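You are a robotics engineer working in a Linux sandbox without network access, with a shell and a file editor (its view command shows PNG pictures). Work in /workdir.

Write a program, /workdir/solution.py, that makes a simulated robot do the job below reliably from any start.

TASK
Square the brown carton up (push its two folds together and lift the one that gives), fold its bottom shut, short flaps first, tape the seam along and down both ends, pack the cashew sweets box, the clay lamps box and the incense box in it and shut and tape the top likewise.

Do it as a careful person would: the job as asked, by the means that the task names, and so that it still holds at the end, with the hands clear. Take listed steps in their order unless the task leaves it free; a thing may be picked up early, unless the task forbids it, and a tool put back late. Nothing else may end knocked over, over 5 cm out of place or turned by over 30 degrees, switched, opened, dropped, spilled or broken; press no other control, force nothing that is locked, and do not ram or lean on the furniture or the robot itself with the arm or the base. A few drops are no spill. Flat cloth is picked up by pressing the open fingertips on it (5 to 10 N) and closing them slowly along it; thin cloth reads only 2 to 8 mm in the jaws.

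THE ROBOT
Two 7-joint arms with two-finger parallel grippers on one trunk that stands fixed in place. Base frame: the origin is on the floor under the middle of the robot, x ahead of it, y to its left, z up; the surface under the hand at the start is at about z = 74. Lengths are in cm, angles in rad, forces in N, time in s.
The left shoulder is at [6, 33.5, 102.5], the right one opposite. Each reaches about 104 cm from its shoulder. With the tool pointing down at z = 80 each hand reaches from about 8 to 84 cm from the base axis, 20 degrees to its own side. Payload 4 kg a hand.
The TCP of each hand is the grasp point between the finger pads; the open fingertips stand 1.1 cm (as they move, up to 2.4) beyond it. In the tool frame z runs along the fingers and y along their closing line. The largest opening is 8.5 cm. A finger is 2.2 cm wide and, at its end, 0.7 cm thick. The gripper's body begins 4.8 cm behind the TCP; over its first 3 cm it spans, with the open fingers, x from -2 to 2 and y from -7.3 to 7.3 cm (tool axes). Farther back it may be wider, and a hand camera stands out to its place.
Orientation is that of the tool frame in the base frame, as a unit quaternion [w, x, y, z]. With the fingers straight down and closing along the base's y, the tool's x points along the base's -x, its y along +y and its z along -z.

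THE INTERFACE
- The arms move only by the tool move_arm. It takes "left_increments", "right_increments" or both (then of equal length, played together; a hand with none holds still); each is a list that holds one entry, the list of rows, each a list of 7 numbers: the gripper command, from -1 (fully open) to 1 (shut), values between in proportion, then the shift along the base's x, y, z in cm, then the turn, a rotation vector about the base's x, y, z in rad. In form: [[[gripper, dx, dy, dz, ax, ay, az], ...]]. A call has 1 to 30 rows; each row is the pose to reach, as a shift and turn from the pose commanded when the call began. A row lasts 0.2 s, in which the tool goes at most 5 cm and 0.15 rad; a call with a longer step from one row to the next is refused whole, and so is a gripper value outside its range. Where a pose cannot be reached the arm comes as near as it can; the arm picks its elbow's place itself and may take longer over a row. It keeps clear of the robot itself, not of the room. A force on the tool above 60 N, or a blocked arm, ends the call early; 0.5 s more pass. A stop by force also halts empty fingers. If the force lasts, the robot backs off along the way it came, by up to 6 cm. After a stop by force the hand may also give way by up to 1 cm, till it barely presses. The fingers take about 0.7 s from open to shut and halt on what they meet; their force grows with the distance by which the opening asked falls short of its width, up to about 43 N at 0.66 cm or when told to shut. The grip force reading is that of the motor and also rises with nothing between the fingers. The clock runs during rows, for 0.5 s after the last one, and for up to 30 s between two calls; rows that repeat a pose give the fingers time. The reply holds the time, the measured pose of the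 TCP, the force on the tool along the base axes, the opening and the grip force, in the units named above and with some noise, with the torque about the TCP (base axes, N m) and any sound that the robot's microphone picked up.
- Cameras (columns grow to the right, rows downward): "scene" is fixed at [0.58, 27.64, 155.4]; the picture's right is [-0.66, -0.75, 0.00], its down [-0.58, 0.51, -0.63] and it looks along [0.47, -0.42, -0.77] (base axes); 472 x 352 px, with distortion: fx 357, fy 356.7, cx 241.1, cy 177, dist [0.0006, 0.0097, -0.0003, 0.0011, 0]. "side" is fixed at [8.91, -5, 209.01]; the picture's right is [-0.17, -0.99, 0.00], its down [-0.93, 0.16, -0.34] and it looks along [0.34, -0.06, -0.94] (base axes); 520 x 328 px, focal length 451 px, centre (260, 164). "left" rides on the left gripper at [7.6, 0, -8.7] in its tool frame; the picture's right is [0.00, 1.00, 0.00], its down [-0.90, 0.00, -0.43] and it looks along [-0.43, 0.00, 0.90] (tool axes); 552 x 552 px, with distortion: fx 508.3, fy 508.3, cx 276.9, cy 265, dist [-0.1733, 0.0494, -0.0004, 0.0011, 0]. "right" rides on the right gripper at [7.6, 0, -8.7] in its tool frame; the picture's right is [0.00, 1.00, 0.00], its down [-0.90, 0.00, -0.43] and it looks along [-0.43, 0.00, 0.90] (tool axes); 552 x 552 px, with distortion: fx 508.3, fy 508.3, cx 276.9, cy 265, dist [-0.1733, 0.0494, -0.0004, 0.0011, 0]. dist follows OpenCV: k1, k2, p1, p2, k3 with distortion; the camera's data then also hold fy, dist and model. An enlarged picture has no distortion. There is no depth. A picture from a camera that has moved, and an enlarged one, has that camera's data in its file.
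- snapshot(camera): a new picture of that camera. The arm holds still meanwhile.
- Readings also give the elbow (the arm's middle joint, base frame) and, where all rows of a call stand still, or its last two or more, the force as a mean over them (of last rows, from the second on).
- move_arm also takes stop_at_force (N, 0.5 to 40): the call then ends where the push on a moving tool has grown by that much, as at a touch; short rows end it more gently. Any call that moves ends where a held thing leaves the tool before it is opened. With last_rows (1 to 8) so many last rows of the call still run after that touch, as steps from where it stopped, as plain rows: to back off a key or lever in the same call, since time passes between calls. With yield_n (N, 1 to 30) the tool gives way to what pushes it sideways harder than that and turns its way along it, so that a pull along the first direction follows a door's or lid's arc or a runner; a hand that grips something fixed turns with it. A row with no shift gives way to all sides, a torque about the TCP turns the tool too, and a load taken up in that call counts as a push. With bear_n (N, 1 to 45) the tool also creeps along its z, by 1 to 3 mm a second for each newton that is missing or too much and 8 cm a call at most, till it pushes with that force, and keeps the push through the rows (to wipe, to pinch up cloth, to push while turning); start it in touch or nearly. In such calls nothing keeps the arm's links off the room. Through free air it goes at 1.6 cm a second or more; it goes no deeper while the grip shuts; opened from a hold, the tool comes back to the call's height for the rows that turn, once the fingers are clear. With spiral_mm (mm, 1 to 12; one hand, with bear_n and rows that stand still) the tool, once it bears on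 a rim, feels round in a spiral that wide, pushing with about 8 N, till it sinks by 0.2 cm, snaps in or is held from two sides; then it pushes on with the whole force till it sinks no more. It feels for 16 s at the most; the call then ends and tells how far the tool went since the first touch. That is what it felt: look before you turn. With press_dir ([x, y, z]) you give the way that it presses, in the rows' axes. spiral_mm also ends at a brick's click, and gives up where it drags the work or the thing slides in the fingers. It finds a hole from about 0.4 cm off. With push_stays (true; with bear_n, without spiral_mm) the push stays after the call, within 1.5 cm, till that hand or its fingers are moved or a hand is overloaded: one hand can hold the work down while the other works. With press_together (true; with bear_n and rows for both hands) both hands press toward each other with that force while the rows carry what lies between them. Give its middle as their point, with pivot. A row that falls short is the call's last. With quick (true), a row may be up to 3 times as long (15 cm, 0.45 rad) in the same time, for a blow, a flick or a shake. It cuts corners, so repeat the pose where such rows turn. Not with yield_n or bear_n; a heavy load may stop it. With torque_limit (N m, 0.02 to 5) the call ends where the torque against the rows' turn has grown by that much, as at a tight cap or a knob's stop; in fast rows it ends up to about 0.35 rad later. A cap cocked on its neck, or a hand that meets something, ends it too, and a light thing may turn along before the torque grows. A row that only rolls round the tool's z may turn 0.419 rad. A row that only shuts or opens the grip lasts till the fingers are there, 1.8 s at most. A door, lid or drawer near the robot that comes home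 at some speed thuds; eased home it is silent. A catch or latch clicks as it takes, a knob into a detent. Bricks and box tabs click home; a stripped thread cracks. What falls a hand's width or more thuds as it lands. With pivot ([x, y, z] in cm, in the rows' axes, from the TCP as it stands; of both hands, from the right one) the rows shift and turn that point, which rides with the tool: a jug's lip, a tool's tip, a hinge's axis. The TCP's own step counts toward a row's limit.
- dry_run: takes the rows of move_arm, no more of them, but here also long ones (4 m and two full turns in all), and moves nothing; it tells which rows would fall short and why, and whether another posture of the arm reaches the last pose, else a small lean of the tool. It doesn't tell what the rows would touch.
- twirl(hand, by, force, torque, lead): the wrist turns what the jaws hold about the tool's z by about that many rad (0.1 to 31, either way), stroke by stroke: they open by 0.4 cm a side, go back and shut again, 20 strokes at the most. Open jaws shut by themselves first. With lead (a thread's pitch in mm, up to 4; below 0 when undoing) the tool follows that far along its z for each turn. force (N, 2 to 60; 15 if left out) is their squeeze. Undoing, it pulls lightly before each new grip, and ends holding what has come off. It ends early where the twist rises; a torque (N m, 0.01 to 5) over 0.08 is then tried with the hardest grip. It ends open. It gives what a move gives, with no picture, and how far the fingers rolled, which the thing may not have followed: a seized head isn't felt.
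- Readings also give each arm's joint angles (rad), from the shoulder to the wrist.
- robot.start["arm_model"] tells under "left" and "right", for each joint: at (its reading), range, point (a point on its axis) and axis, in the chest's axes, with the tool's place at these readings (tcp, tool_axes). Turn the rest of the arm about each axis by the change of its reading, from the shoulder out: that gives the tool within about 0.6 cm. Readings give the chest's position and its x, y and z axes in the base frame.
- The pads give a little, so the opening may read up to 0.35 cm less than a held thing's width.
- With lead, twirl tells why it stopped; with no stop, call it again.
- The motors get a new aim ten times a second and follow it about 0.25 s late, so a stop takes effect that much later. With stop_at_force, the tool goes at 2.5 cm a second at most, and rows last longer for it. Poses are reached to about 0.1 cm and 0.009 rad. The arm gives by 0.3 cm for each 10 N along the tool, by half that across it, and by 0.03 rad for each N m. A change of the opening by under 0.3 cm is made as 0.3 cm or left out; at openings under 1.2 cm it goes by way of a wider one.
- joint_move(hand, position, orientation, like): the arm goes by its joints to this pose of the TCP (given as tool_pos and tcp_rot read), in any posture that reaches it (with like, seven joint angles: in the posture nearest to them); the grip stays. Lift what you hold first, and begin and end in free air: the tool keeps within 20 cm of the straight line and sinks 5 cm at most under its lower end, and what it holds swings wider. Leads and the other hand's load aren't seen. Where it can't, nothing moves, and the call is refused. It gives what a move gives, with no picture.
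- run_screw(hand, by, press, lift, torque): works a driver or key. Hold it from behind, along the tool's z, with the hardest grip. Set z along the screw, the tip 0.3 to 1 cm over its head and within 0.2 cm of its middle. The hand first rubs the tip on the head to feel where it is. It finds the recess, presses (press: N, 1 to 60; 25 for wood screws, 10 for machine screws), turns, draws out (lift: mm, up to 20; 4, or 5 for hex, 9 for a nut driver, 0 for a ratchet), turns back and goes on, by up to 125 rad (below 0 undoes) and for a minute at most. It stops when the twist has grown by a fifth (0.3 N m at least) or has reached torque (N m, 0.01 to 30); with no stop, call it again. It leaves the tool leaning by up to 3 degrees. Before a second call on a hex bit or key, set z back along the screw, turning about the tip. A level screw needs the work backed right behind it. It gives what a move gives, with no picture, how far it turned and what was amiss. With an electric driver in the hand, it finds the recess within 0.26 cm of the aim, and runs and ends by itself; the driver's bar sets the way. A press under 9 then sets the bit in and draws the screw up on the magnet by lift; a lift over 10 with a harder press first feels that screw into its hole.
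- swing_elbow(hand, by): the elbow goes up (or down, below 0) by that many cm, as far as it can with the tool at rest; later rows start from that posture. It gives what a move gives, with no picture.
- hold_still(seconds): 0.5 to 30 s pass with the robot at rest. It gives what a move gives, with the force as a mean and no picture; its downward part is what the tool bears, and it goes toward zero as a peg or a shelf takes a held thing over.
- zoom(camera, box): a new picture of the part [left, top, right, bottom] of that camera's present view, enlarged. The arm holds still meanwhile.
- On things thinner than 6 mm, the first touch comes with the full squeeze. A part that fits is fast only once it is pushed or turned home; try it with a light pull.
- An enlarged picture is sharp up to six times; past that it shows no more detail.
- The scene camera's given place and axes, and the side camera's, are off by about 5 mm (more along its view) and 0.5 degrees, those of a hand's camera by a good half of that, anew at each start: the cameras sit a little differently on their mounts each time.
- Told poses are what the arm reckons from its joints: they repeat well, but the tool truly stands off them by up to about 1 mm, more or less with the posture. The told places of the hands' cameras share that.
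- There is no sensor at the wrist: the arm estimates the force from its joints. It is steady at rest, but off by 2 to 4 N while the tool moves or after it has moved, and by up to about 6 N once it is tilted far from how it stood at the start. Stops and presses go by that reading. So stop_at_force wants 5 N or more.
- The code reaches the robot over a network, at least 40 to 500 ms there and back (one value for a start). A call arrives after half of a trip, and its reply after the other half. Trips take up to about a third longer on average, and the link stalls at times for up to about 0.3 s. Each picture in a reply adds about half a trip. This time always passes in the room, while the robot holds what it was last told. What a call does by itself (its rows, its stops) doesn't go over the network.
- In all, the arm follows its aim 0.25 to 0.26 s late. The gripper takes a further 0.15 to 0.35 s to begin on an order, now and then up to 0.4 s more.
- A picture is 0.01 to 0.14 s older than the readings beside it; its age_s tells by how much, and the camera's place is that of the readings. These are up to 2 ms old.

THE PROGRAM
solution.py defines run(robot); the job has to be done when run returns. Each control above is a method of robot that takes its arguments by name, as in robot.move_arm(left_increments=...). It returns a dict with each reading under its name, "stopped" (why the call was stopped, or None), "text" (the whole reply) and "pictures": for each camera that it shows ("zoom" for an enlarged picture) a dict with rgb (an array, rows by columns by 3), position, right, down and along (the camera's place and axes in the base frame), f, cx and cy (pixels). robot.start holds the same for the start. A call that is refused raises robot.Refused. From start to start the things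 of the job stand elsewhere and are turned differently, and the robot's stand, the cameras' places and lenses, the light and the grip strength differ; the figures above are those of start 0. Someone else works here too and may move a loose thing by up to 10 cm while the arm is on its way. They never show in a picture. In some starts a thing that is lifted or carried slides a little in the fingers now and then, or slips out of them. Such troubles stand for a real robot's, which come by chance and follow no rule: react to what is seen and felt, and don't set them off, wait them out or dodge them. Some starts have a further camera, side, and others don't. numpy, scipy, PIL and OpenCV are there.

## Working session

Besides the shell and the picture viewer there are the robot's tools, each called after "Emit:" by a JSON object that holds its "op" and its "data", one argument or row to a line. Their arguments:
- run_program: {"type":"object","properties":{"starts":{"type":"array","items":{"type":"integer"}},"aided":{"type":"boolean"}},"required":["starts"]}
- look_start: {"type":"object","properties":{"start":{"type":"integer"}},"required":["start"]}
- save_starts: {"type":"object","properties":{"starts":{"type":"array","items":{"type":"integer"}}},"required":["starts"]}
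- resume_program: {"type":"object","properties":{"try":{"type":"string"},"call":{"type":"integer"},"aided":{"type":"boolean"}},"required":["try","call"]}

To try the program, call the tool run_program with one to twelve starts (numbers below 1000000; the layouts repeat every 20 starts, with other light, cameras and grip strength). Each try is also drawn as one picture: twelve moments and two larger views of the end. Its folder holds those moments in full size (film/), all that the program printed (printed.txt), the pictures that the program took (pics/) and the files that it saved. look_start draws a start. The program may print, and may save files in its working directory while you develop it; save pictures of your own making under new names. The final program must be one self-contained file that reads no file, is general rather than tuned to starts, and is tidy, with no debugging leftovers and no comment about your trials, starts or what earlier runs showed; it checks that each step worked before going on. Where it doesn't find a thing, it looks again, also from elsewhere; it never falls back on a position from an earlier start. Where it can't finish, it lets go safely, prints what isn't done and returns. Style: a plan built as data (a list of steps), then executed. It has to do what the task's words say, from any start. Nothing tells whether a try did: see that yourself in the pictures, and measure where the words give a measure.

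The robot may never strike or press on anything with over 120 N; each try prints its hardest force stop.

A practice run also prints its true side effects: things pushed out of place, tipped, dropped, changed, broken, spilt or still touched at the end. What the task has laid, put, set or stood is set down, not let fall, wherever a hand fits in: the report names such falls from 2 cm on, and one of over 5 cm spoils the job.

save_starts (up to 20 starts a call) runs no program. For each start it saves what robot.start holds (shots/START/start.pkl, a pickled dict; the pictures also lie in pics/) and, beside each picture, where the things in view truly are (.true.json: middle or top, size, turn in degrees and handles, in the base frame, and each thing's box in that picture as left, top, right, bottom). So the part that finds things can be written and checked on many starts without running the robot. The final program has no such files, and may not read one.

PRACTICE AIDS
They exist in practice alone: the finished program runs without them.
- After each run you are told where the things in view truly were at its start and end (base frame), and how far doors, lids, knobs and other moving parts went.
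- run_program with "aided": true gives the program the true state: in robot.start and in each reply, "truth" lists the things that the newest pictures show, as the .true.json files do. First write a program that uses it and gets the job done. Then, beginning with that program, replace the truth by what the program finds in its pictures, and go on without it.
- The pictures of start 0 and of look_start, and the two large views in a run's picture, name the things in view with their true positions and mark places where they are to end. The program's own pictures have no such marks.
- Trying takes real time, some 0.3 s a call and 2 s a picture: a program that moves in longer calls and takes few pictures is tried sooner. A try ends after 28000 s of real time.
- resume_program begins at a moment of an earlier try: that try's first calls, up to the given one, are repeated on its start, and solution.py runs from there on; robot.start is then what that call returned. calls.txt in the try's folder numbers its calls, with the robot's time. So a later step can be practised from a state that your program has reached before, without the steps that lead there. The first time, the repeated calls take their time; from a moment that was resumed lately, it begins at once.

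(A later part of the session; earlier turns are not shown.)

View /workdir/v/all_scene1.png

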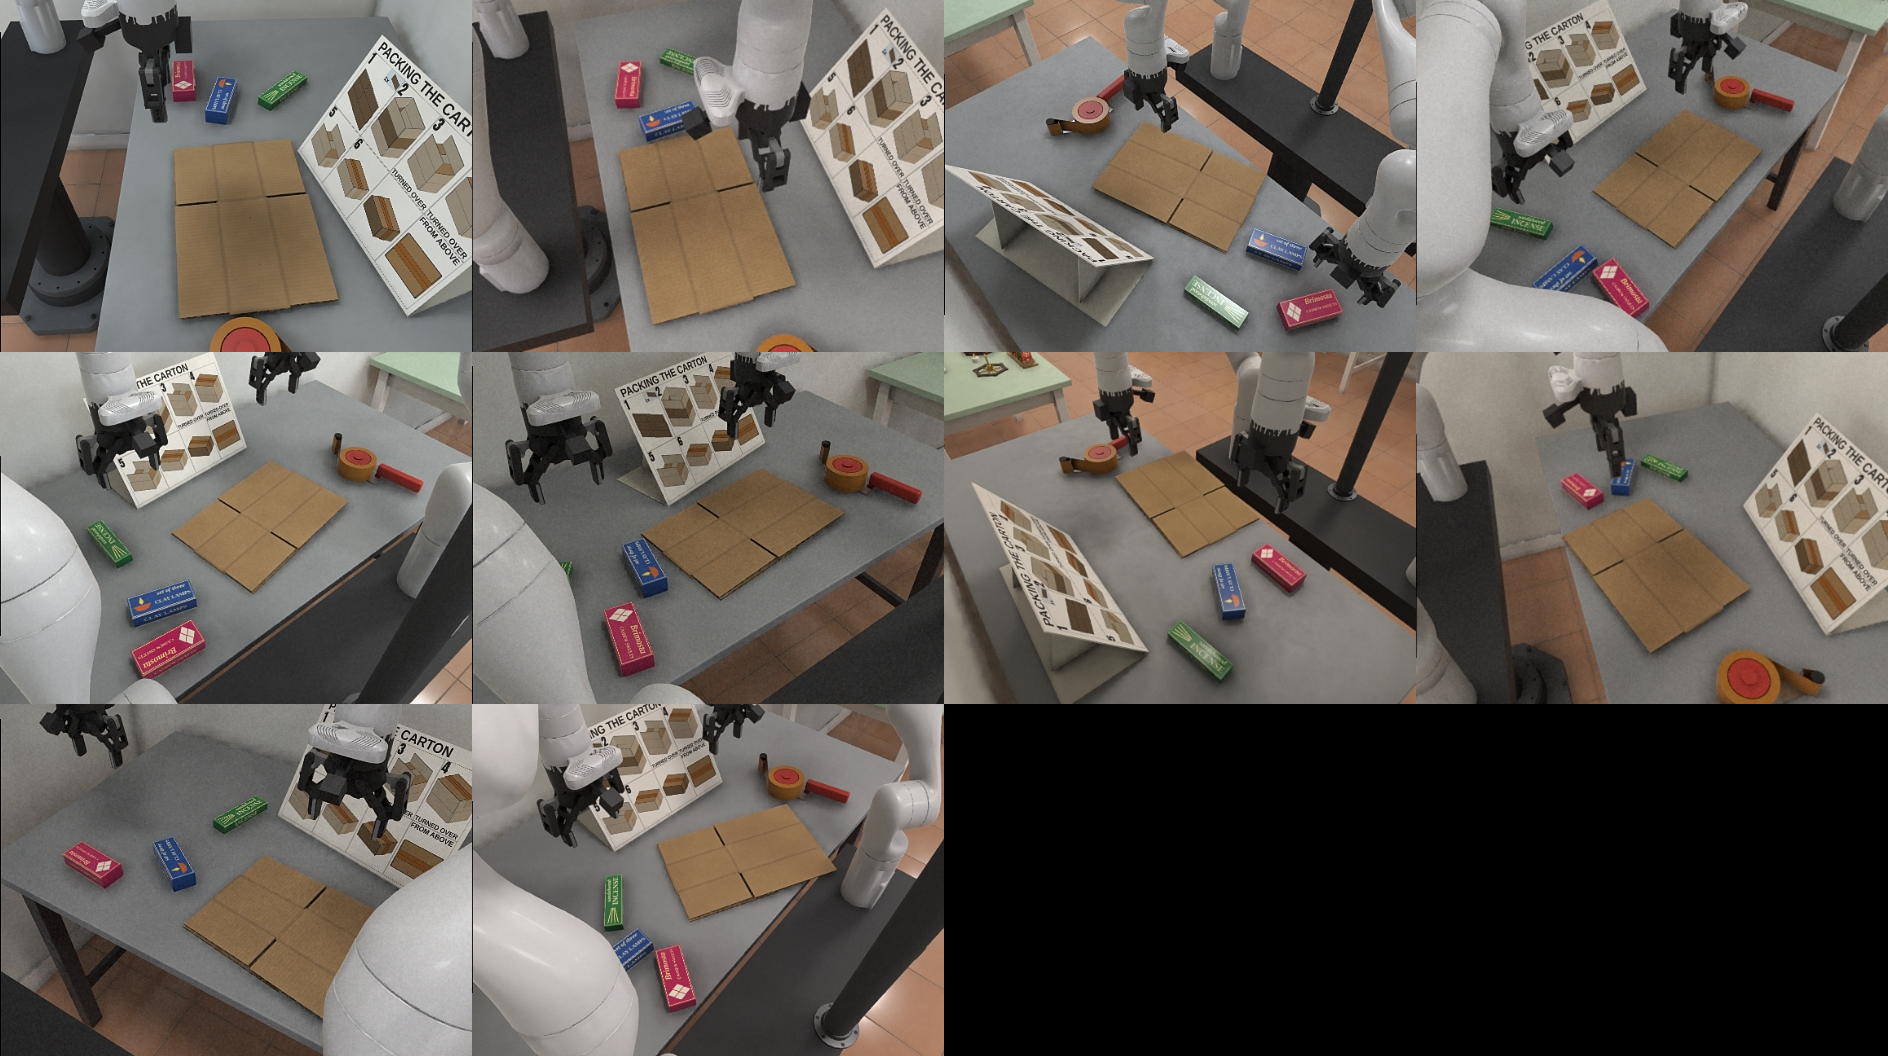

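View /workdir/v/all_side0.png

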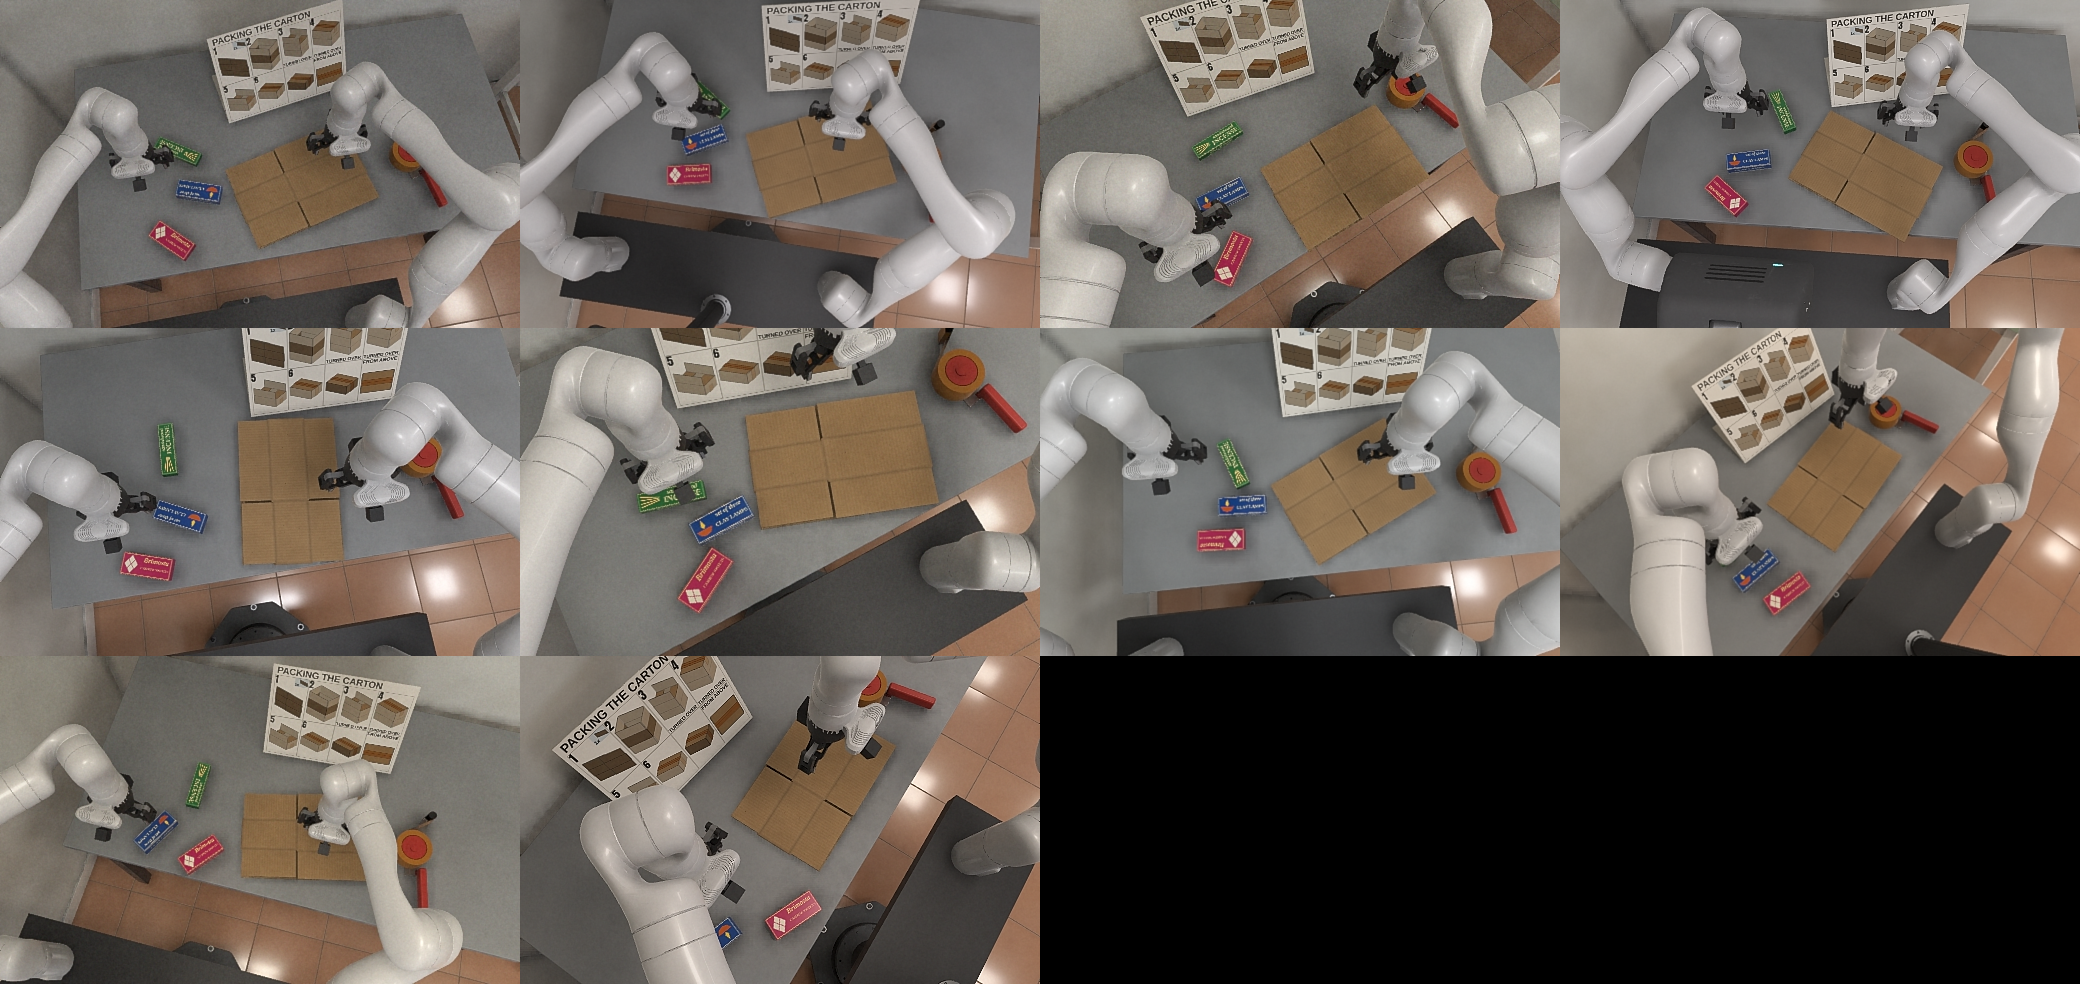

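View /workdir/v/all_side1.png

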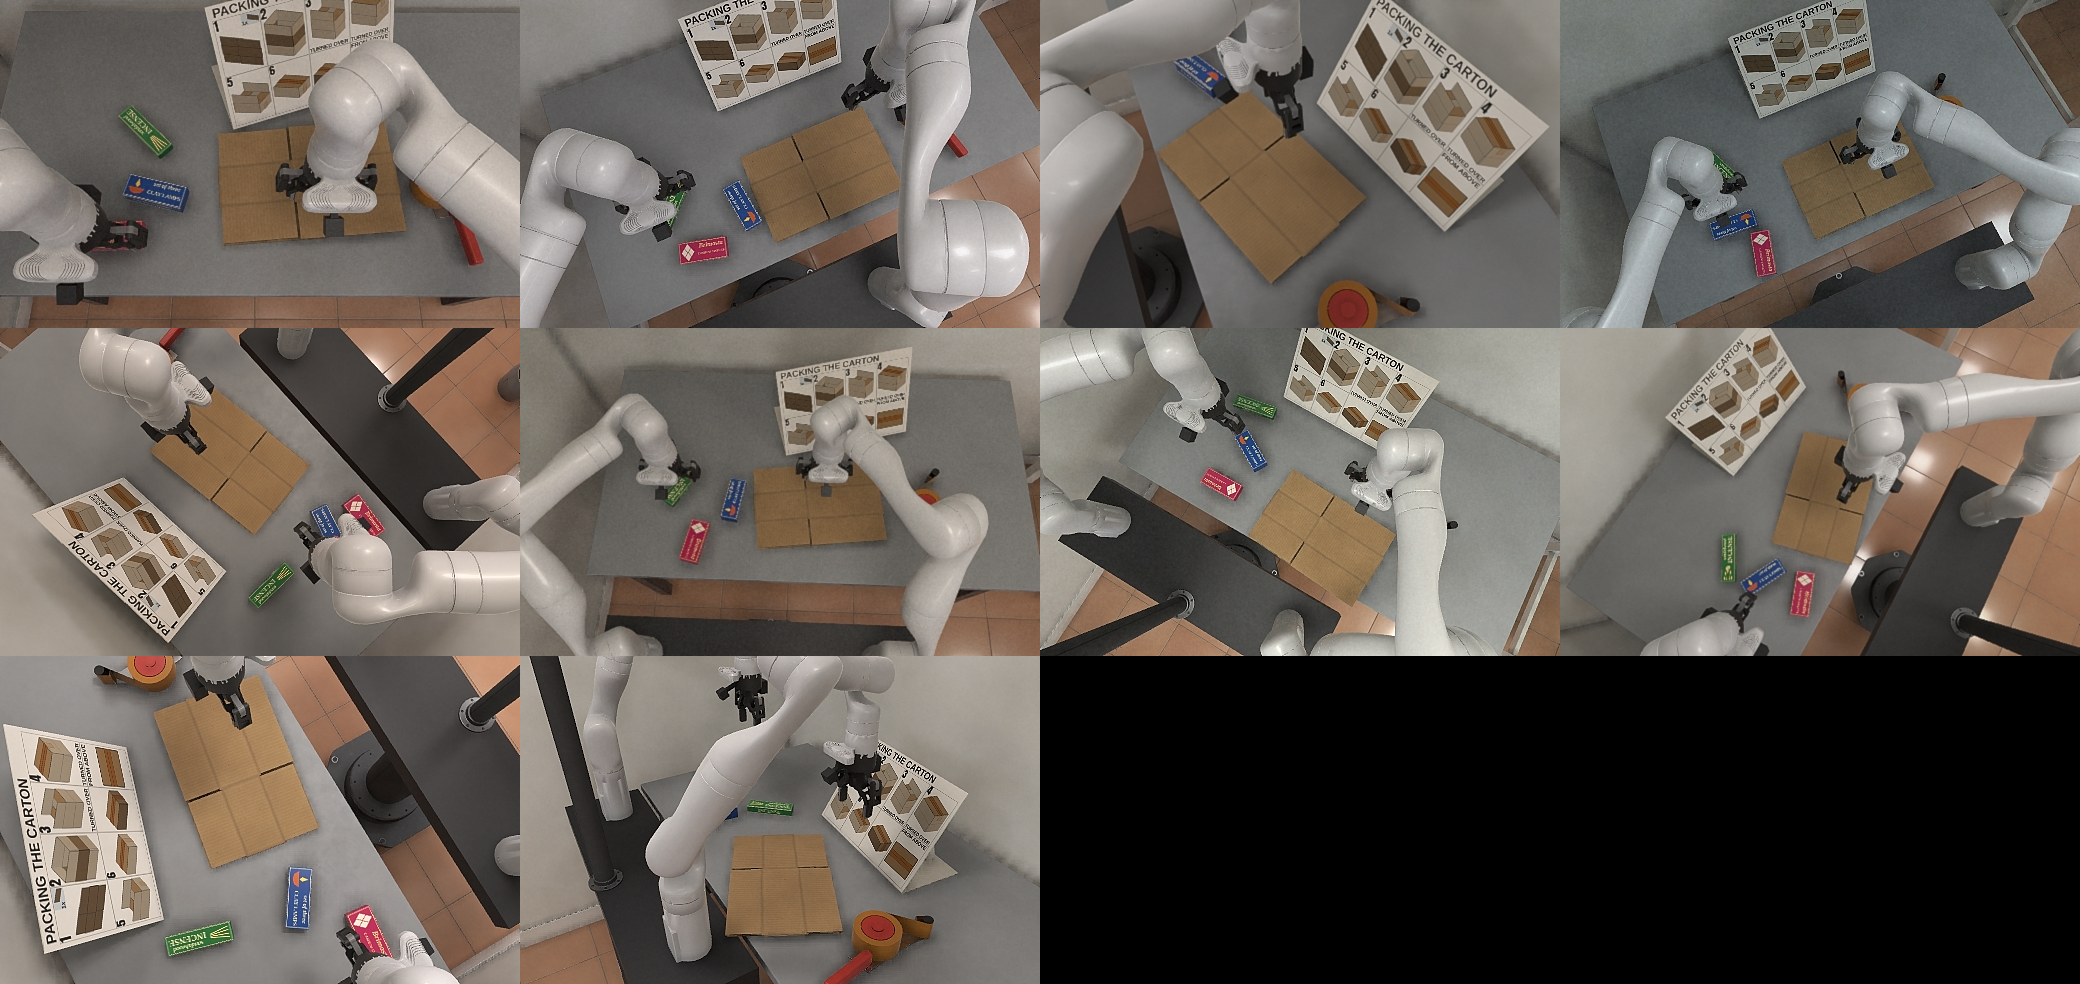

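```bash
cd /workdir && python3 -c "
import json,pickle
for i in range(20):
    T={}
    for c in ['scene','side','left','right']:
        for t in json.load(open(f'shots/{i}/pics/000_{c}.true.json'))['things']: T[t['name']]=t
    s=pickle.load(open(f'shots/{i}/start.pkl','rb'))
    print('---',i,s['left_tool_pos'],s['right_tool_pos'],s['chest position'], s['pictures']['left']['rgb'].shape, s['pictures']['left']['f'])
    for n,t in T.items():
        if 'flap' in n: continue
        print('  ',n,{k:v for k,v in t.items() if k not in ('name','box','moves','tilt')})
"
```

```text
--- 0 [51.59, 17.07, 102.01] [49.11, -30.46, 101.62] [0.01, -0.0, 102.46] (552, 552, 3) 508.3
   brown carton {'centre': [47.0, -16.0, 74.2], 'size': [24.0, 10.1, 0.4], 'yaw': -76.0, 'foot_top_z': [74.0, 74.3]}
   cashew sweets box {'centre': [37.5, 16.9, 75.7], 'size': [13.0, 5.6, 3.4], 'yaw': -133.0, 'foot_top_z': [74.0, 77.4]}
   brown carton inside {'top': [42.7, -17.1, 82.8], 'size': [22.8, 15.8], 'yaw': -76.0}
   clay lamps box {'centre': [51.1, 7.3, 75.9], 'size': [13.5, 5.2, 3.8], 'yaw': 71.0, 'foot_top_z': [74.0, 77.8]}
   incense box {'centre': [65.8, 12.4, 75.2], 'size': [15.0, 4.2, 2.4], 'yaw': 57.0, 'foot_top_z': [74.0, 76.4]}
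   brown carton back wall {'centre': [51.0, -32.6, 75.2], 'axis': [-0.97, -0.24, 0.0], 'pivot': [53.9, -44.2, 75.0], 'now': 178.0, 'shut_open': [90.0, 0.0]}
   brown carton left wall {'centre': [46.2, -12.6, 74.9], 'axis': [-0.97, -0.24, 0.0], 'pivot': [48.2, -20.9, 75.0], 'now': 2.0, 'shut_open': [90.0, 0.0]}
   red tape gun {'centre': [48.9, -60.6, 76.9], 'size': [30.7, 12.5, 5.8], 'yaw': 10.0, 'foot_top_z': [74.0, 79.8], 'handles': [[40.0, -63.9, 76.9]]}
   carton leaflet {'centre': [86.4, -24.2, 87.3], 'size': [42.0, 19.3, 26.5], 'yaw': -80.0, 'foot_top_z': [74.0, 100.5]}
--- 1 [44.87, 9.93, 105.69] [48.31, -24.92, 104.01] [-0.01, 0.01, 102.5] (552, 552, 3) 508.3
   brown carton {'centre': [40.1, -16.2, 74.2], 'size': [24.0, 10.1, 0.4], 'yaw': -65.0, 'foot_top_z': [74.0, 74.3]}
   cashew sweets box {'centre': [32.2, 14.6, 75.7], 'size': [13.0, 5.6, 3.4], 'yaw': -78.0, 'foot_top_z': [74.0, 77.4]}
   brown carton inside {'top': [36.0, -18.1, 82.8], 'size': [22.8, 15.8], 'yaw': -65.0}
   clay lamps box {'centre': [43.4, 11.9, 75.9], 'size': [13.5, 5.2, 3.8], 'yaw': -61.0, 'foot_top_z': [74.0, 77.8]}
   incense box {'centre': [56.7, 13.3, 75.2], 'size': [15.0, 4.2, 2.4], 'yaw': -124.0, 'foot_top_z': [74.0, 76.4]}
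   brown carton back wall {'centre': [47.2, -31.7, 75.2], 'axis': [-0.91, -0.42, 0.0], 'pivot': [52.2, -42.6, 75.0], 'now': 178.0, 'shut_open': [90.0, 0.0]}
   brown carton left wall {'centre': [38.6, -13.0, 74.9], 'axis': [-0.91, -0.42, 0.0], 'pivot': [42.2, -20.8, 75.0], 'now': 2.0, 'shut_open': [90.0, 0.0]}
   carton leaflet {'centre': [75.9, -23.0, 87.3], 'size': [42.0, 19.3, 26.5], 'yaw': -78.0, 'foot_top_z': [74.0, 100.5]}
   red tape gun {'centre': [43.9, -55.6, 76.9], 'size': [30.7, 12.5, 5.8], 'yaw': 10.0, 'foot_top_z': [74.0, 79.8], 'handles': [[35.0, -58.9, 76.9]]}
--- 2 [43.35, 15.31, 106.09] [53.32, -34.67, 101.48] [-0.0, 0.0, 102.5] (552, 552, 3) 508.3
   brown carton {'centre': [45.9, -14.9, 74.2], 'size': [24.0, 10.1, 0.4], 'yaw': -92.0, 'foot_top_z': [74.0, 74.3]}
   cashew sweets box {'centre': [41.8, 14.9, 75.7], 'size': [13.0, 5.6, 3.4], 'yaw': -55.0, 'foot_top_z': [74.0, 77.4]}
   brown carton inside {'top': [41.5, -14.7, 82.8], 'size': [22.8, 15.8], 'yaw': -92.0}
   clay lamps box {'centre': [57.6, 9.3, 75.9], 'size': [13.5, 5.2, 3.8], 'yaw': -94.0, 'foot_top_z': [74.0, 77.8]}
   incense box {'centre': [73.8, 2.5, 75.2], 'size': [15.0, 4.2, 2.4], 'yaw': -87.0, 'foot_top_z': [74.0, 76.4]}
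   brown carton back wall {'centre': [45.4, -31.8, 75.2], 'axis': [-1.0, 0.03, 0.0], 'pivot': [45.1, -43.8, 75.0], 'now': 178.0, 'shut_open': [90.0, 0.0]}
   red tape gun {'centre': [53.9, -55.6, 76.9], 'size': [30.7, 12.5, 5.8], 'yaw': 10.0, 'foot_top_z': [74.0, 79.8], 'handles': [[45.0, -58.9, 76.9]]}
   brown carton left wall {'centre': [46.0, -11.3, 74.9], 'axis': [-1.0, 0.03, 0.0], 'pivot': [45.8, -19.8, 75.0], 'now': 2.0, 'shut_open': [90.0, 0.0]}
--- 3 [44.07, 13.04, 108.18] [46.45, -28.24, 102.16] [-0.01, -0.02, 102.48] (552, 552, 3) 508.3
   brown carton {'centre': [45.3, -13.4, 74.2], 'size': [24.0, 10.1, 0.4], 'yaw': -116.0, 'foot_top_z': [74.0, 74.3]}
   cashew sweets box {'centre': [30.7, 21.1, 75.7], 'size': [13.0, 5.6, 3.4], 'yaw': 53.0, 'foot_top_z': [74.0, 77.4]}
   brown carton inside {'top': [41.3, -11.4, 82.8], 'size': [22.8, 15.8], 'yaw': -116.0}
   clay lamps box {'centre': [42.5, 15.7, 75.9], 'size': [13.5, 5.2, 3.8], 'yaw': -79.0, 'foot_top_z': [74.0, 77.8]}
   incense box {'centre': [60.7, 7.0, 75.2], 'size': [15.0, 4.2, 2.4], 'yaw': -154.0, 'foot_top_z': [74.0, 76.4]}
   brown carton back wall {'centre': [37.8, -28.6, 75.2], 'axis': [-0.9, 0.44, 0.0], 'pivot': [32.5, -39.4, 75.0], 'now': 178.0, 'shut_open': [90.0, 0.0]}
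   brown carton left wall {'centre': [46.8, -10.2, 74.9], 'axis': [-0.9, 0.44, 0.0], 'pivot': [43.1, -17.9, 75.0], 'now': 2.0, 'shut_open': [90.0, 0.0]}
   carton leaflet {'centre': [77.3, -27.8, 87.3], 'size': [42.0, 19.3, 26.5], 'yaw': -79.0, 'foot_top_z': [74.0, 100.5]}
   red tape gun {'centre': [43.9, -55.6, 76.9], 'size': [30.7, 12.5, 5.8], 'yaw': 10.0, 'foot_top_z': [74.0, 79.8], 'handles': [[35.0, -58.9, 76.9]]}
--- 4 [50.16, 20.83, 98.66] [47.52, -26.32, 104.16] [-0.01, -0.02, 102.46] (552, 552, 3) 508.3
   brown carton {'centre': [46.4, -15.9, 74.2], 'size': [24.0, 10.1, 0.4], 'yaw': -7.0, 'foot_top_z': [74.0, 74.3]}
   cashew sweets box {'centre': [39.9, 23.5, 75.7], 'size': [13.0, 5.6, 3.4], 'yaw': -108.0, 'foot_top_z': [74.0, 77.4]}
   brown carton inside {'top': [45.8, -20.3, 82.8], 'size': [22.8, 15.8], 'yaw': -7.0}
   clay lamps box {'centre': [51.5, 13.5, 75.9], 'size': [13.5, 5.2, 3.8], 'yaw': 64.0, 'foot_top_z': [74.0, 77.8]}
   incense box {'centre': [71.3, 14.9, 75.2], 'size': [15.0, 4.2, 2.4], 'yaw': -1.0, 'foot_top_z': [74.0, 76.4]}
   brown carton left wall {'centre': [42.9, -15.5, 74.9], 'axis': [-0.12, -0.99, 0.0], 'pivot': [51.3, -16.5, 75.0], 'now': 2.0, 'shut_open': [90.0, 0.0]}
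   brown carton back wall {'centre': [63.2, -18.0, 75.2], 'axis': [-0.12, -0.99, 0.0], 'pivot': [75.2, -19.4, 75.0], 'now': 178.0, 'shut_open': [90.0, 0.0]}
   red tape gun {'centre': [53.9, -55.6, 76.9], 'size': [30.7, 12.5, 5.8], 'yaw': 10.0, 'foot_top_z': [74.0, 79.8], 'handles': [[45.0, -58.9, 76.9]]}
   carton leaflet {'centre': [86.8, -31.1, 87.3], 'size': [42.0, 19.3, 26.5], 'yaw': -91.0, 'foot_top_z': [74.0, 100.5]}
--- 5 [45.55, 6.36, 99.98] [48.26, -24.99, 103.75] [-0.01, -0.01, 102.48] (552, 552, 3) 508.3
   brown carton {'centre': [40.8, -17.3, 74.2], 'size': [24.0, 10.1, 0.4], 'yaw': -109.0, 'foot_top_z': [74.0, 74.3]}
   cashew sweets box {'centre': [27.4, 13.7, 75.7], 'size': [13.0, 5.6, 3.4], 'yaw': -60.0, 'foot_top_z': [74.0, 77.4]}
   brown carton inside {'top': [36.6, -15.9, 82.8], 'size': [22.8, 15.8], 'yaw': -109.0}
   clay lamps box {'centre': [37.4, 5.0, 75.9], 'size': [13.5, 5.2, 3.8], 'yaw': -89.0, 'foot_top_z': [74.0, 77.8]}
   incense box {'centre': [47.5, 12.6, 75.2], 'size': [15.0, 4.2, 2.4], 'yaw': -105.0, 'foot_top_z': [74.0, 76.4]}
   carton leaflet {'centre': [69.5, -20.3, 87.3], 'size': [42.0, 19.3, 26.5], 'yaw': -107.0, 'foot_top_z': [74.0, 100.5]}
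   brown carton left wall {'centre': [42.0, -14.0, 74.9], 'axis': [-0.94, 0.33, 0.0], 'pivot': [39.2, -22.1, 75.0], 'now': 2.0, 'shut_open': [90.0, 0.0]}
   brown carton back wall {'centre': [35.2, -33.4, 75.2], 'axis': [-0.94, 0.33, 0.0], 'pivot': [31.2, -44.7, 75.0], 'now': 178.0, 'shut_open': [90.0, 0.0]}
   brown carton right wall {'centre': [34.0, -36.7, 74.5], 'axis': [-0.94, 0.33, 0.0], 'pivot': [36.8, -28.7, 74.3], 'now': 2.0, 'shut_open': [90.0, 0.0]}
--- 6 [50.76, 19.44, 102.36] [47.46, -26.43, 101.53] [-0.01, 0.0, 102.48] (552, 552, 3) 508.3
   cashew sweets box {'centre': [35.2, 16.2, 75.7], 'size': [13.0, 5.6, 3.4], 'yaw': 87.0, 'foot_top_z': [74.0, 77.4]}
   brown carton inside {'top': [38.8, -16.9, 82.8], 'size': [22.8, 15.8], 'yaw': -64.0}
   clay lamps box {'centre': [44.3, 9.7, 75.9], 'size': [13.5, 5.2, 3.8], 'yaw': -92.0, 'foot_top_z': [74.0, 77.8]}
   incense box {'centre': [57.4, 11.8, 75.2], 'size': [15.0, 4.2, 2.4], 'yaw': 20.0, 'foot_top_z': [74.0, 76.4]}
   brown carton back wall {'centre': [50.1, -30.3, 75.2], 'axis': [-0.9, -0.43, 0.0], 'pivot': [55.3, -41.1, 75.0], 'now': 178.0, 'shut_open': [90.0, 0.0]}
   brown carton right wall {'centre': [51.7, -33.5, 74.5], 'axis': [-0.9, -0.43, 0.0], 'pivot': [48.0, -25.8, 74.3], 'now': 2.0, 'shut_open': [90.0, 0.0]}
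   brown carton left wall {'centre': [41.3, -11.8, 74.9], 'axis': [-0.9, -0.43, 0.0], 'pivot': [45.0, -19.5, 75.0], 'now': 2.0, 'shut_open': [90.0, 0.0]}
   carton leaflet {'centre': [81.6, -24.7, 87.3], 'size': [42.0, 19.3, 26.5], 'yaw': -87.0, 'foot_top_z': [74.0, 100.5]}
   red tape gun {'centre': [43.9, -60.6, 76.9], 'size': [30.7, 12.5, 5.8], 'yaw': 10.0, 'foot_top_z': [74.0, 79.8], 'handles': [[35.0, -63.9, 76.9]]}
--- 7 [44.47, 11.65, 106.76] [45.93, -29.06, 105.62] [0.01, -0.01, 102.49] (552, 552, 3) 508.3
   brown carton {'centre': [43.9, -15.2, 74.2], 'size': [24.0, 10.1, 0.4], 'yaw': -85.0, 'foot_top_z': [74.0, 74.3]}
   cashew sweets box {'centre': [32.3, 13.5, 75.7], 'size': [13.0, 5.6, 3.4], 'yaw': -102.0, 'foot_top_z': [74.0, 77.4]}
   brown carton inside {'top': [39.5, -15.6, 82.8], 'size': [22.8, 15.8], 'yaw': -85.0}
   clay lamps box {'centre': [43.6, 14.7, 75.9], 'size': [13.5, 5.2, 3.8], 'yaw': -98.0, 'foot_top_z': [74.0, 77.8]}
   incense box {'centre': [58.7, 16.4, 75.2], 'size': [15.0, 4.2, 2.4], 'yaw': -18.0, 'foot_top_z': [74.0, 76.4]}
   brown carton back wall {'centre': [45.4, -32.2, 75.2], 'axis': [-1.0, -0.09, 0.0], 'pivot': [46.4, -44.1, 75.0], 'now': 178.0, 'shut_open': [90.0, 0.0]}
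   brown carton left wall {'centre': [43.6, -11.7, 74.9], 'axis': [-1.0, -0.09, 0.0], 'pivot': [44.3, -20.2, 75.0], 'now': 2.0, 'shut_open': [90.0, 0.0]}
   red tape gun {'centre': [43.9, -55.6, 76.9], 'size': [30.7, 12.5, 5.8], 'yaw': 10.0, 'foot_top_z': [74.0, 79.8], 'handles': [[35.0, -58.9, 76.9]]}
   carton leaflet {'centre': [79.1, -30.3, 87.3], 'size': [42.0, 19.3, 26.5], 'yaw': -97.0, 'foot_top_z': [74.0, 100.5]}
--- 8 [43.39, 15.21, 108.03] [54.56, -30.84, 98.39] [0.0, -0.01, 102.5] (552, 552, 3) 508.3
   brown carton {'centre': [57.7, -19.6, 74.2], 'size': [24.0, 10.1, 0.4], 'yaw': -78.0, 'foot_top_z': [74.0, 74.3]}
   cashew sweets box {'centre': [45.3, 2.2, 75.7], 'size': [13.0, 5.6, 3.4], 'yaw': -39.0, 'foot_top_z': [74.0, 77.4]}
   brown carton inside {'top': [53.3, -20.6, 82.8], 'size': [22.8, 15.8], 'yaw': -78.0}
   clay lamps box {'centre': [48.7, 17.5, 75.9], 'size': [13.5, 5.2, 3.8], 'yaw': 151.0, 'foot_top_z': [74.0, 77.8]}
   incense box {'centre': [67.1, 9.6, 75.2], 'size': [15.0, 4.2, 2.4], 'yaw': -179.0, 'foot_top_z': [74.0, 76.4]}
   brown carton back wall {'centre': [61.3, -36.2, 75.2], 'axis': [-0.98, -0.22, 0.0], 'pivot': [63.9, -48.0, 75.0], 'now': 178.0, 'shut_open': [90.0, 0.0]}
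   brown carton right wall {'centre': [62.1, -39.7, 74.5], 'axis': [-0.98, -0.22, 0.0], 'pivot': [60.3, -31.4, 74.3], 'now': 2.0, 'shut_open': [90.0, 0.0]}
   brown carton left wall {'centre': [56.9, -16.2, 74.9], 'axis': [-0.98, -0.22, 0.0], 'pivot': [58.8, -24.5, 75.0], 'now': 2.0, 'shut_open': [90.0, 0.0]}
--- 9 [53.84, 7.23, 107.56] [48.54, -24.56, 104.91] [0.01, 0.01, 102.48] (552, 552, 3) 508.3
   brown carton {'centre': [50.0, -20.4, 74.2], 'size': [24.0, 10.1, 0.4], 'yaw': -89.0, 'foot_top_z': [74.0, 74.3]}
   cashew sweets box {'centre': [36.0, 3.8, 75.7], 'size': [13.0, 5.6, 3.4], 'yaw': -113.0, 'foot_top_z': [74.0, 77.4]}
   brown carton inside {'top': [45.5, -20.5, 82.8], 'size': [22.8, 15.8], 'yaw': -89.0}
   clay lamps box {'centre': [48.5, 19.9, 75.9], 'size': [13.5, 5.2, 3.8], 'yaw': 72.0, 'foot_top_z': [74.0, 77.8]}
   incense box {'centre': [60.7, 13.7, 75.2], 'size': [15.0, 4.2, 2.4], 'yaw': 125.0, 'foot_top_z': [74.0, 76.4]}
   brown carton left wall {'centre': [49.9, -16.9, 74.9], 'axis': [-1.0, -0.01, 0.0], 'pivot': [50.0, -25.4, 75.0], 'now': 2.0, 'shut_open': [90.0, 0.0]}
   brown carton back wall {'centre': [50.2, -37.4, 75.2], 'axis': [-1.0, -0.01, 0.0], 'pivot': [50.3, -49.4, 75.0], 'now': 178.0, 'shut_open': [90.0, 0.0]}
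   brown carton right wall {'centre': [50.2, -41.0, 74.5], 'axis': [-1.0, -0.01, 0.0], 'pivot': [50.1, -32.4, 74.3], 'now': 2.0, 'shut_open': [90.0, 0.0]}
   carton leaflet {'centre': [87.2, -16.0, 87.3], 'size': [42.0, 19.3, 26.5], 'yaw': -98.0, 'foot_top_z': [74.0, 100.5]}
--- 10 [37.34, 4.32, 105.05] [46.01, -28.95, 104.07] [0.01, -0.01, 102.48] (552, 552, 3) 508.3
   brown carton {'centre': [58.1, -21.9, 74.2], 'size': [24.0, 10.1, 0.4], 'yaw': -85.0, 'foot_top_z': [74.0, 74.3]}
   cashew sweets box {'centre': [45.3, 12.6, 75.7], 'size': [13.0, 5.6, 3.4], 'yaw': 93.0, 'foot_top_z': [74.0, 77.4]}
   brown carton inside {'top': [53.6, -22.2, 82.8], 'size': [22.8, 15.8], 'yaw': -85.0}
   clay lamps box {'centre': [55.1, 4.0, 75.9], 'size': [13.5, 5.2, 3.8], 'yaw': -104.0, 'foot_top_z': [74.0, 77.8]}
   incense box {'centre': [70.8, 8.2, 75.2], 'size': [15.0, 4.2, 2.4], 'yaw': 45.0, 'foot_top_z': [74.0, 76.4]}
   brown carton left wall {'centre': [57.8, -18.4, 74.9], 'axis': [-1.0, -0.08, 0.0], 'pivot': [58.5, -26.9, 75.0], 'now': 2.0, 'shut_open': [90.0, 0.0]}
   brown carton back wall {'centre': [59.4, -38.8, 75.2], 'axis': [-1.0, -0.08, 0.0], 'pivot': [60.4, -50.8, 75.0], 'now': 178.0, 'shut_open': [90.0, 0.0]}
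   brown carton right wall {'centre': [59.7, -42.3, 74.5], 'axis': [-1.0, -0.08, 0.0], 'pivot': [59.0, -33.8, 74.3], 'now': 2.0, 'shut_open': [90.0, 0.0]}
--- 11 [45.39, 7.42, 104.32] [47.64, -40.83, 106.52] [0.0, 0.01, 102.48] (552, 552, 3) 508.3
   brown carton {'centre': [41.5, -21.5, 74.2], 'size': [24.0, 10.1, 0.4], 'yaw': -90.0, 'foot_top_z': [74.0, 74.3]}
   cashew sweets box {'centre': [34.1, 9.2, 75.7], 'size': [13.0, 5.6, 3.4], 'yaw': -104.0, 'foot_top_z': [74.0, 77.4]}
   brown carton inside {'top': [37.0, -21.5, 82.8], 'size': [22.8, 15.8], 'yaw': -90.0}
   clay lamps box {'centre': [41.2, -5.3, 75.9], 'size': [13.5, 5.2, 3.8], 'yaw': 7.0, 'foot_top_z': [74.0, 77.8]}
   incense box {'centre': [50.1, 12.5, 75.2], 'size': [15.0, 4.2, 2.4], 'yaw': 137.0, 'foot_top_z': [74.0, 76.4]}
   brown carton back wall {'centre': [41.5, -38.5, 75.2], 'axis': [-1.0, 0.0, 0.0], 'pivot': [41.5, -50.5, 75.0], 'now': 178.0, 'shut_open': [90.0, 0.0]}
   brown carton right wall {'centre': [41.5, -42.0, 74.5], 'axis': [-1.0, 0.0, 0.0], 'pivot': [41.5, -33.5, 74.3], 'now': 2.0, 'shut_open': [90.0, 0.0]}
   red tape gun {'centre': [43.9, -65.6, 76.9], 'size': [30.7, 12.5, 5.8], 'yaw': 10.0, 'foot_top_z': [74.0, 79.8], 'handles': [[35.0, -68.9, 76.9]]}
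   brown carton left wall {'centre': [41.5, -18.0, 74.9], 'axis': [-1.0, 0.0, 0.0], 'pivot': [41.5, -26.5, 75.0], 'now': 2.0, 'shut_open': [90.0, 0.0]}
--- 12 [51.65, 37.41, 98.15] [52.77, -12.91, 101.61] [-0.02, 0.0, 102.47] (552, 552, 3) 508.3
   cashew sweets box {'centre': [50.5, 36.5, 75.7], 'size': [13.0, 5.6, 3.4], 'yaw': 152.0, 'foot_top_z': [74.0, 77.4]}
   brown carton inside {'top': [40.6, -2.8, 82.8], 'size': [22.8, 15.8], 'yaw': -71.0}
   clay lamps box {'centre': [44.7, 22.1, 75.9], 'size': [13.5, 5.2, 3.8], 'yaw': 115.0, 'foot_top_z': [74.0, 77.8]}
   incense box {'centre': [64.7, 21.0, 75.2], 'size': [15.0, 4.2, 2.4], 'yaw': -79.0, 'foot_top_z': [74.0, 76.4]}
   brown carton back wall {'centre': [50.4, -17.5, 75.2], 'axis': [-0.95, -0.32, 0.0], 'pivot': [54.3, -28.8, 75.0], 'now': 178.0, 'shut_open': [90.0, 0.0]}
   brown carton left wall {'centre': [43.7, 1.9, 74.9], 'axis': [-0.95, -0.32, 0.0], 'pivot': [46.5, -6.1, 75.0], 'now': 2.0, 'shut_open': [90.0, 0.0]}
   carton leaflet {'centre': [82.5, -14.6, 87.3], 'size': [42.0, 19.3, 26.5], 'yaw': -75.0, 'foot_top_z': [74.0, 100.5]}
   red tape gun {'centre': [48.9, -45.6, 76.9], 'size': [30.7, 12.5, 5.8], 'yaw': 10.0, 'foot_top_z': [74.0, 79.8], 'handles': [[40.0, -48.9, 76.9]]}
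--- 13 [49.07, 23.42, 104.1] [43.91, -13.71, 106.41] [-0.0, 0.0, 102.5] (552, 552, 3) 508.3
   brown carton {'centre': [46.5, -6.5, 74.2], 'size': [24.0, 10.1, 0.4], 'yaw': -90.0, 'foot_top_z': [74.0, 74.3]}
   cashew sweets box {'centre': [35.6, 21.0, 75.7], 'size': [13.0, 5.6, 3.4], 'yaw': 167.0, 'foot_top_z': [74.0, 77.4]}
   brown carton inside {'top': [42.0, -6.5, 82.8], 'size': [22.8, 15.8], 'yaw': -90.0}
   clay lamps box {'centre': [47.0, 25.9, 75.9], 'size': [13.5, 5.2, 3.8], 'yaw': 86.0, 'foot_top_z': [74.0, 77.8]}
   incense box {'centre': [65.8, 23.6, 75.2], 'size': [15.0, 4.2, 2.4], 'yaw': -157.0, 'foot_top_z': [74.0, 76.4]}
   brown carton back wall {'centre': [46.5, -23.5, 75.2], 'axis': [-1.0, 0.0, 0.0], 'pivot': [46.5, -35.5, 75.0], 'now': 178.0, 'shut_open': [90.0, 0.0]}
   brown carton left wall {'centre': [46.5, -3.0, 74.9], 'axis': [-1.0, 0.0, 0.0], 'pivot': [46.5, -11.5, 75.0], 'now': 2.0, 'shut_open': [90.0, 0.0]}
--- 14 [43.9, 13.65, 104.53] [48.4, -24.73, 105.66] [0.02, 0.02, 102.48] (552, 552, 3) 508.3
   brown carton {'centre': [42.3, -10.6, 74.2], 'size': [24.0, 10.1, 0.4], 'yaw': -80.0, 'foot_top_z': [74.0, 74.3]}
   cashew sweets box {'centre': [26.0, 20.6, 75.7], 'size': [13.0, 5.6, 3.4], 'yaw': 85.0, 'foot_top_z': [74.0, 77.4]}
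   brown carton inside {'top': [37.9, -11.3, 82.8], 'size': [22.8, 15.8], 'yaw': -80.0}
   clay lamps box {'centre': [36.0, 16.1, 75.9], 'size': [13.5, 5.2, 3.8], 'yaw': -106.0, 'foot_top_z': [74.0, 77.8]}
   incense box {'centre': [59.4, 17.4, 75.2], 'size': [15.0, 4.2, 2.4], 'yaw': 3.0, 'foot_top_z': [74.0, 76.4]}
   brown carton back wall {'centre': [45.2, -27.3, 75.2], 'axis': [-0.99, -0.17, 0.0], 'pivot': [47.2, -39.1, 75.0], 'now': 178.0, 'shut_open': [90.0, 0.0]}
   brown carton left wall {'centre': [41.7, -7.1, 74.9], 'axis': [-0.99, -0.17, 0.0], 'pivot': [43.2, -15.5, 75.0], 'now': 2.0, 'shut_open': [90.0, 0.0]}
   carton leaflet {'centre': [78.9, -14.0, 87.3], 'size': [42.0, 19.3, 26.5], 'yaw': -83.0, 'foot_top_z': [74.0, 100.5]}
   red tape gun {'centre': [38.9, -55.6, 76.9], 'size': [30.7, 12.5, 5.8], 'yaw': 10.0, 'foot_top_z': [74.0, 79.8], 'handles': [[30.0, -58.9, 76.9]]}
--- 15 [49.02, 23.5, 103.15] [52.06, -15.24, 100.31] [0.01, 0.02, 102.47] (552, 552, 3) 508.3
   brown carton {'centre': [52.5, -7.5, 74.2], 'size': [24.0, 10.1, 0.4], 'yaw': -84.0, 'foot_top_z': [74.0, 74.3]}
   cashew sweets box {'centre': [39.1, 22.2, 75.7], 'size': [13.0, 5.6, 3.4], 'yaw': 168.0, 'foot_top_z': [74.0, 77.4]}
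   brown carton inside {'top': [48.0, -7.9, 82.8], 'size': [22.8, 15.8], 'yaw': -84.0}
   clay lamps box {'centre': [53.1, 11.0, 75.9], 'size': [13.5, 5.2, 3.8], 'yaw': -10.0, 'foot_top_z': [74.0, 77.8]}
   incense box {'centre': [57.8, 28.4, 75.2], 'size': [15.0, 4.2, 2.4], 'yaw': 148.0, 'foot_top_z': [74.0, 76.4]}
   brown carton back wall {'centre': [54.3, -24.3, 75.2], 'axis': [-0.99, -0.11, 0.0], 'pivot': [55.6, -36.3, 75.0], 'now': 178.0, 'shut_open': [90.0, 0.0]}
   brown carton left wall {'centre': [52.1, -4.0, 74.9], 'axis': [-0.99, -0.11, 0.0], 'pivot': [53.0, -12.4, 75.0], 'now': 2.0, 'shut_open': [90.0, 0.0]}
   carton leaflet {'centre': [84.7, -23.1, 87.3], 'size': [42.0, 19.3, 26.5], 'yaw': -75.0, 'foot_top_z': [74.0, 100.5]}
   red tape gun {'centre': [48.9, -50.6, 76.9], 'size': [30.7, 12.5, 5.8], 'yaw': 10.0, 'foot_top_z': [74.0, 79.8], 'handles': [[40.0, -53.9, 76.9]]}
--- 16 [45.27, 7.84, 105.76] [51.19, -32.19, 98.16] [0.01, -0.01, 102.49] (552, 552, 3) 508.3
   brown carton {'centre': [36.1, -20.0, 74.2], 'size': [24.0, 10.1, 0.4], 'yaw': -94.0, 'foot_top_z': [74.0, 74.3]}
   cashew sweets box {'centre': [33.7, 8.7, 75.7], 'size': [13.0, 5.6, 3.4], 'yaw': 91.0, 'foot_top_z': [74.0, 77.4]}
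   brown carton inside {'top': [31.6, -19.7, 82.8], 'size': [22.8, 15.8], 'yaw': -94.0}
   clay lamps box {'centre': [48.5, 6.2, 75.9], 'size': [13.5, 5.2, 3.8], 'yaw': -120.0, 'foot_top_z': [74.0, 77.8]}
   incense box {'centre': [63.1, 13.5, 75.2], 'size': [15.0, 4.2, 2.4], 'yaw': 100.0, 'foot_top_z': [74.0, 76.4]}
   brown carton back wall {'centre': [34.9, -37.0, 75.2], 'axis': [-1.0, 0.07, 0.0], 'pivot': [34.0, -49.0, 75.0], 'now': 178.0, 'shut_open': [90.0, 0.0]}
   brown carton left wall {'centre': [36.3, -16.5, 74.9], 'axis': [-1.0, 0.07, 0.0], 'pivot': [35.7, -25.0, 75.0], 'now': 2.0, 'shut_open': [90.0, 0.0]}
   red tape gun {'centre': [43.9, -60.6, 76.9], 'size': [30.7, 12.5, 5.8], 'yaw': 10.0, 'foot_top_z': [74.0, 79.8], 'handles': [[35.0, -63.9, 76.9]]}
   carton leaflet {'centre': [80.8, -14.3, 87.3], 'size': [42.0, 19.3, 26.5], 'yaw': -91.0, 'foot_top_z': [74.0, 100.5]}
--- 17 [50.75, 28.48, 101.82] [44.01, -13.35, 106.13] [-0.0, 0.01, 102.49] (552, 552, 3) 508.3
   brown carton {'centre': [49.0, -5.1, 74.2], 'size': [24.0, 10.1, 0.4], 'yaw': -75.0, 'foot_top_z': [74.0, 74.3]}
   cashew sweets box {'centre': [41.8, 17.8, 75.7], 'size': [13.0, 5.6, 3.4], 'yaw': 112.0, 'foot_top_z': [74.0, 77.4]}
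   brown carton inside {'top': [44.7, -6.3, 82.8], 'size': [22.8, 15.8], 'yaw': -75.0}
   clay lamps box {'centre': [54.8, 19.9, 75.9], 'size': [13.5, 5.2, 3.8], 'yaw': -116.0, 'foot_top_z': [74.0, 77.8]}
   incense box {'centre': [67.8, 20.6, 75.2], 'size': [15.0, 4.2, 2.4], 'yaw': -56.0, 'foot_top_z': [74.0, 76.4]}
   brown carton back wall {'centre': [53.4, -21.5, 75.2], 'axis': [-0.97, -0.26, 0.0], 'pivot': [56.6, -33.1, 75.0], 'now': 178.0, 'shut_open': [90.0, 0.0]}
   brown carton left wall {'centre': [48.1, -1.7, 74.9], 'axis': [-0.97, -0.26, 0.0], 'pivot': [50.3, -9.9, 75.0], 'now': 2.0, 'shut_open': [90.0, 0.0]}
   brown carton right wall {'centre': [54.4, -24.9, 74.5], 'axis': [-0.97, -0.26, 0.0], 'pivot': [52.1, -16.7, 74.3], 'now': 2.0, 'shut_open': [90.0, 0.0]}
--- 18 [52.56, 29.73, 99.52] [49.98, -21.31, 105.28] [-0.02, 0.01, 102.48] (552, 552, 3) 508.3
   cashew sweets box {'centre': [45.3, 31.4, 75.7], 'size': [13.0, 5.6, 3.4], 'yaw': 84.0, 'foot_top_z': [74.0, 77.4]}
   brown carton inside {'top': [49.2, -8.3, 82.8], 'size': [22.8, 15.8], 'yaw': -99.0}
   clay lamps box {'centre': [54.6, 16.1, 75.9], 'size': [13.5, 5.2, 3.8], 'yaw': 56.0, 'foot_top_z': [74.0, 77.8]}
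   incense box {'centre': [78.4, 12.8, 75.2], 'size': [15.0, 4.2, 2.4], 'yaw': -16.0, 'foot_top_z': [74.0, 76.4]}
   brown carton back wall {'centre': [51.0, -25.8, 75.2], 'axis': [-0.99, 0.15, 0.0], 'pivot': [49.1, -37.6, 75.0], 'now': 178.0, 'shut_open': [90.0, 0.0]}
   brown carton left wall {'centre': [54.1, -5.5, 74.9], 'axis': [-0.99, 0.15, 0.0], 'pivot': [52.8, -13.9, 75.0], 'now': 2.0, 'shut_open': [90.0, 0.0]}
   red tape gun {'centre': [53.9, -50.6, 76.9], 'size': [30.7, 12.5, 5.8], 'yaw': 10.0, 'foot_top_z': [74.0, 79.8], 'handles': [[45.0, -53.9, 76.9]]}
   carton leaflet {'centre': [87.3, -17.6, 87.3], 'size': [42.0, 19.3, 26.5], 'yaw': -106.0, 'foot_top_z': [74.0, 100.5]}
--- 19 [44.81, 10.32, 105.67] [49.98, -33.48, 98.37] [-0.02, 0.0, 102.49] (552, 552, 3) 508.3
   brown carton {'centre': [39.3, -16.3, 74.2], 'size': [24.0, 10.1, 0.4], 'yaw': -118.0, 'foot_top_z': [74.0, 74.3]}
   cashew sweets box {'centre': [25.4, 13.4, 75.7], 'size': [13.0, 5.6, 3.4], 'yaw': -33.0, 'foot_top_z': [74.0, 77.4]}
   brown carton inside {'top': [35.3, -14.2, 82.8], 'size': [22.8, 15.8], 'yaw': -118.0}
   clay lamps box {'centre': [37.4, 17.6, 75.9], 'size': [13.5, 5.2, 3.8], 'yaw': -96.0, 'foot_top_z': [74.0, 77.8]}
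   incense box {'centre': [50.4, 8.5, 75.2], 'size': [15.0, 4.2, 2.4], 'yaw': -42.0, 'foot_top_z': [74.0, 76.4]}
   carton leaflet {'centre': [70.9, -24.7, 87.3], 'size': [42.0, 19.3, 26.5], 'yaw': -95.0, 'foot_top_z': [74.0, 100.5]}
   brown carton back wall {'centre': [31.1, -31.2, 75.2], 'axis': [-0.88, 0.48, 0.0], 'pivot': [25.4, -41.8, 75.0], 'now': 178.0, 'shut_open': [90.0, 0.0]}
   brown carton right wall {'centre': [29.5, -34.3, 74.5], 'axis': [-0.88, 0.48, 0.0], 'pivot': [33.5, -26.8, 74.3], 'now': 2.0, 'shut_open': [90.0, 0.0]}
   red tape gun {'centre': [38.9, -55.6, 76.9], 'size': [30.7, 12.5, 5.8], 'yaw': 10.0, 'foot_top_z': [74.0, 79.8], 'handles': [[30.0, -58.9, 76.9]]}
   brown carton left wall {'centre': [40.9, -13.2, 74.9], 'axis': [-0.88, 0.48, 0.0], 'pivot': [36.9, -20.7, 75.0], 'now': 2.0, 'shut_open': [90.0, 0.0]}
```

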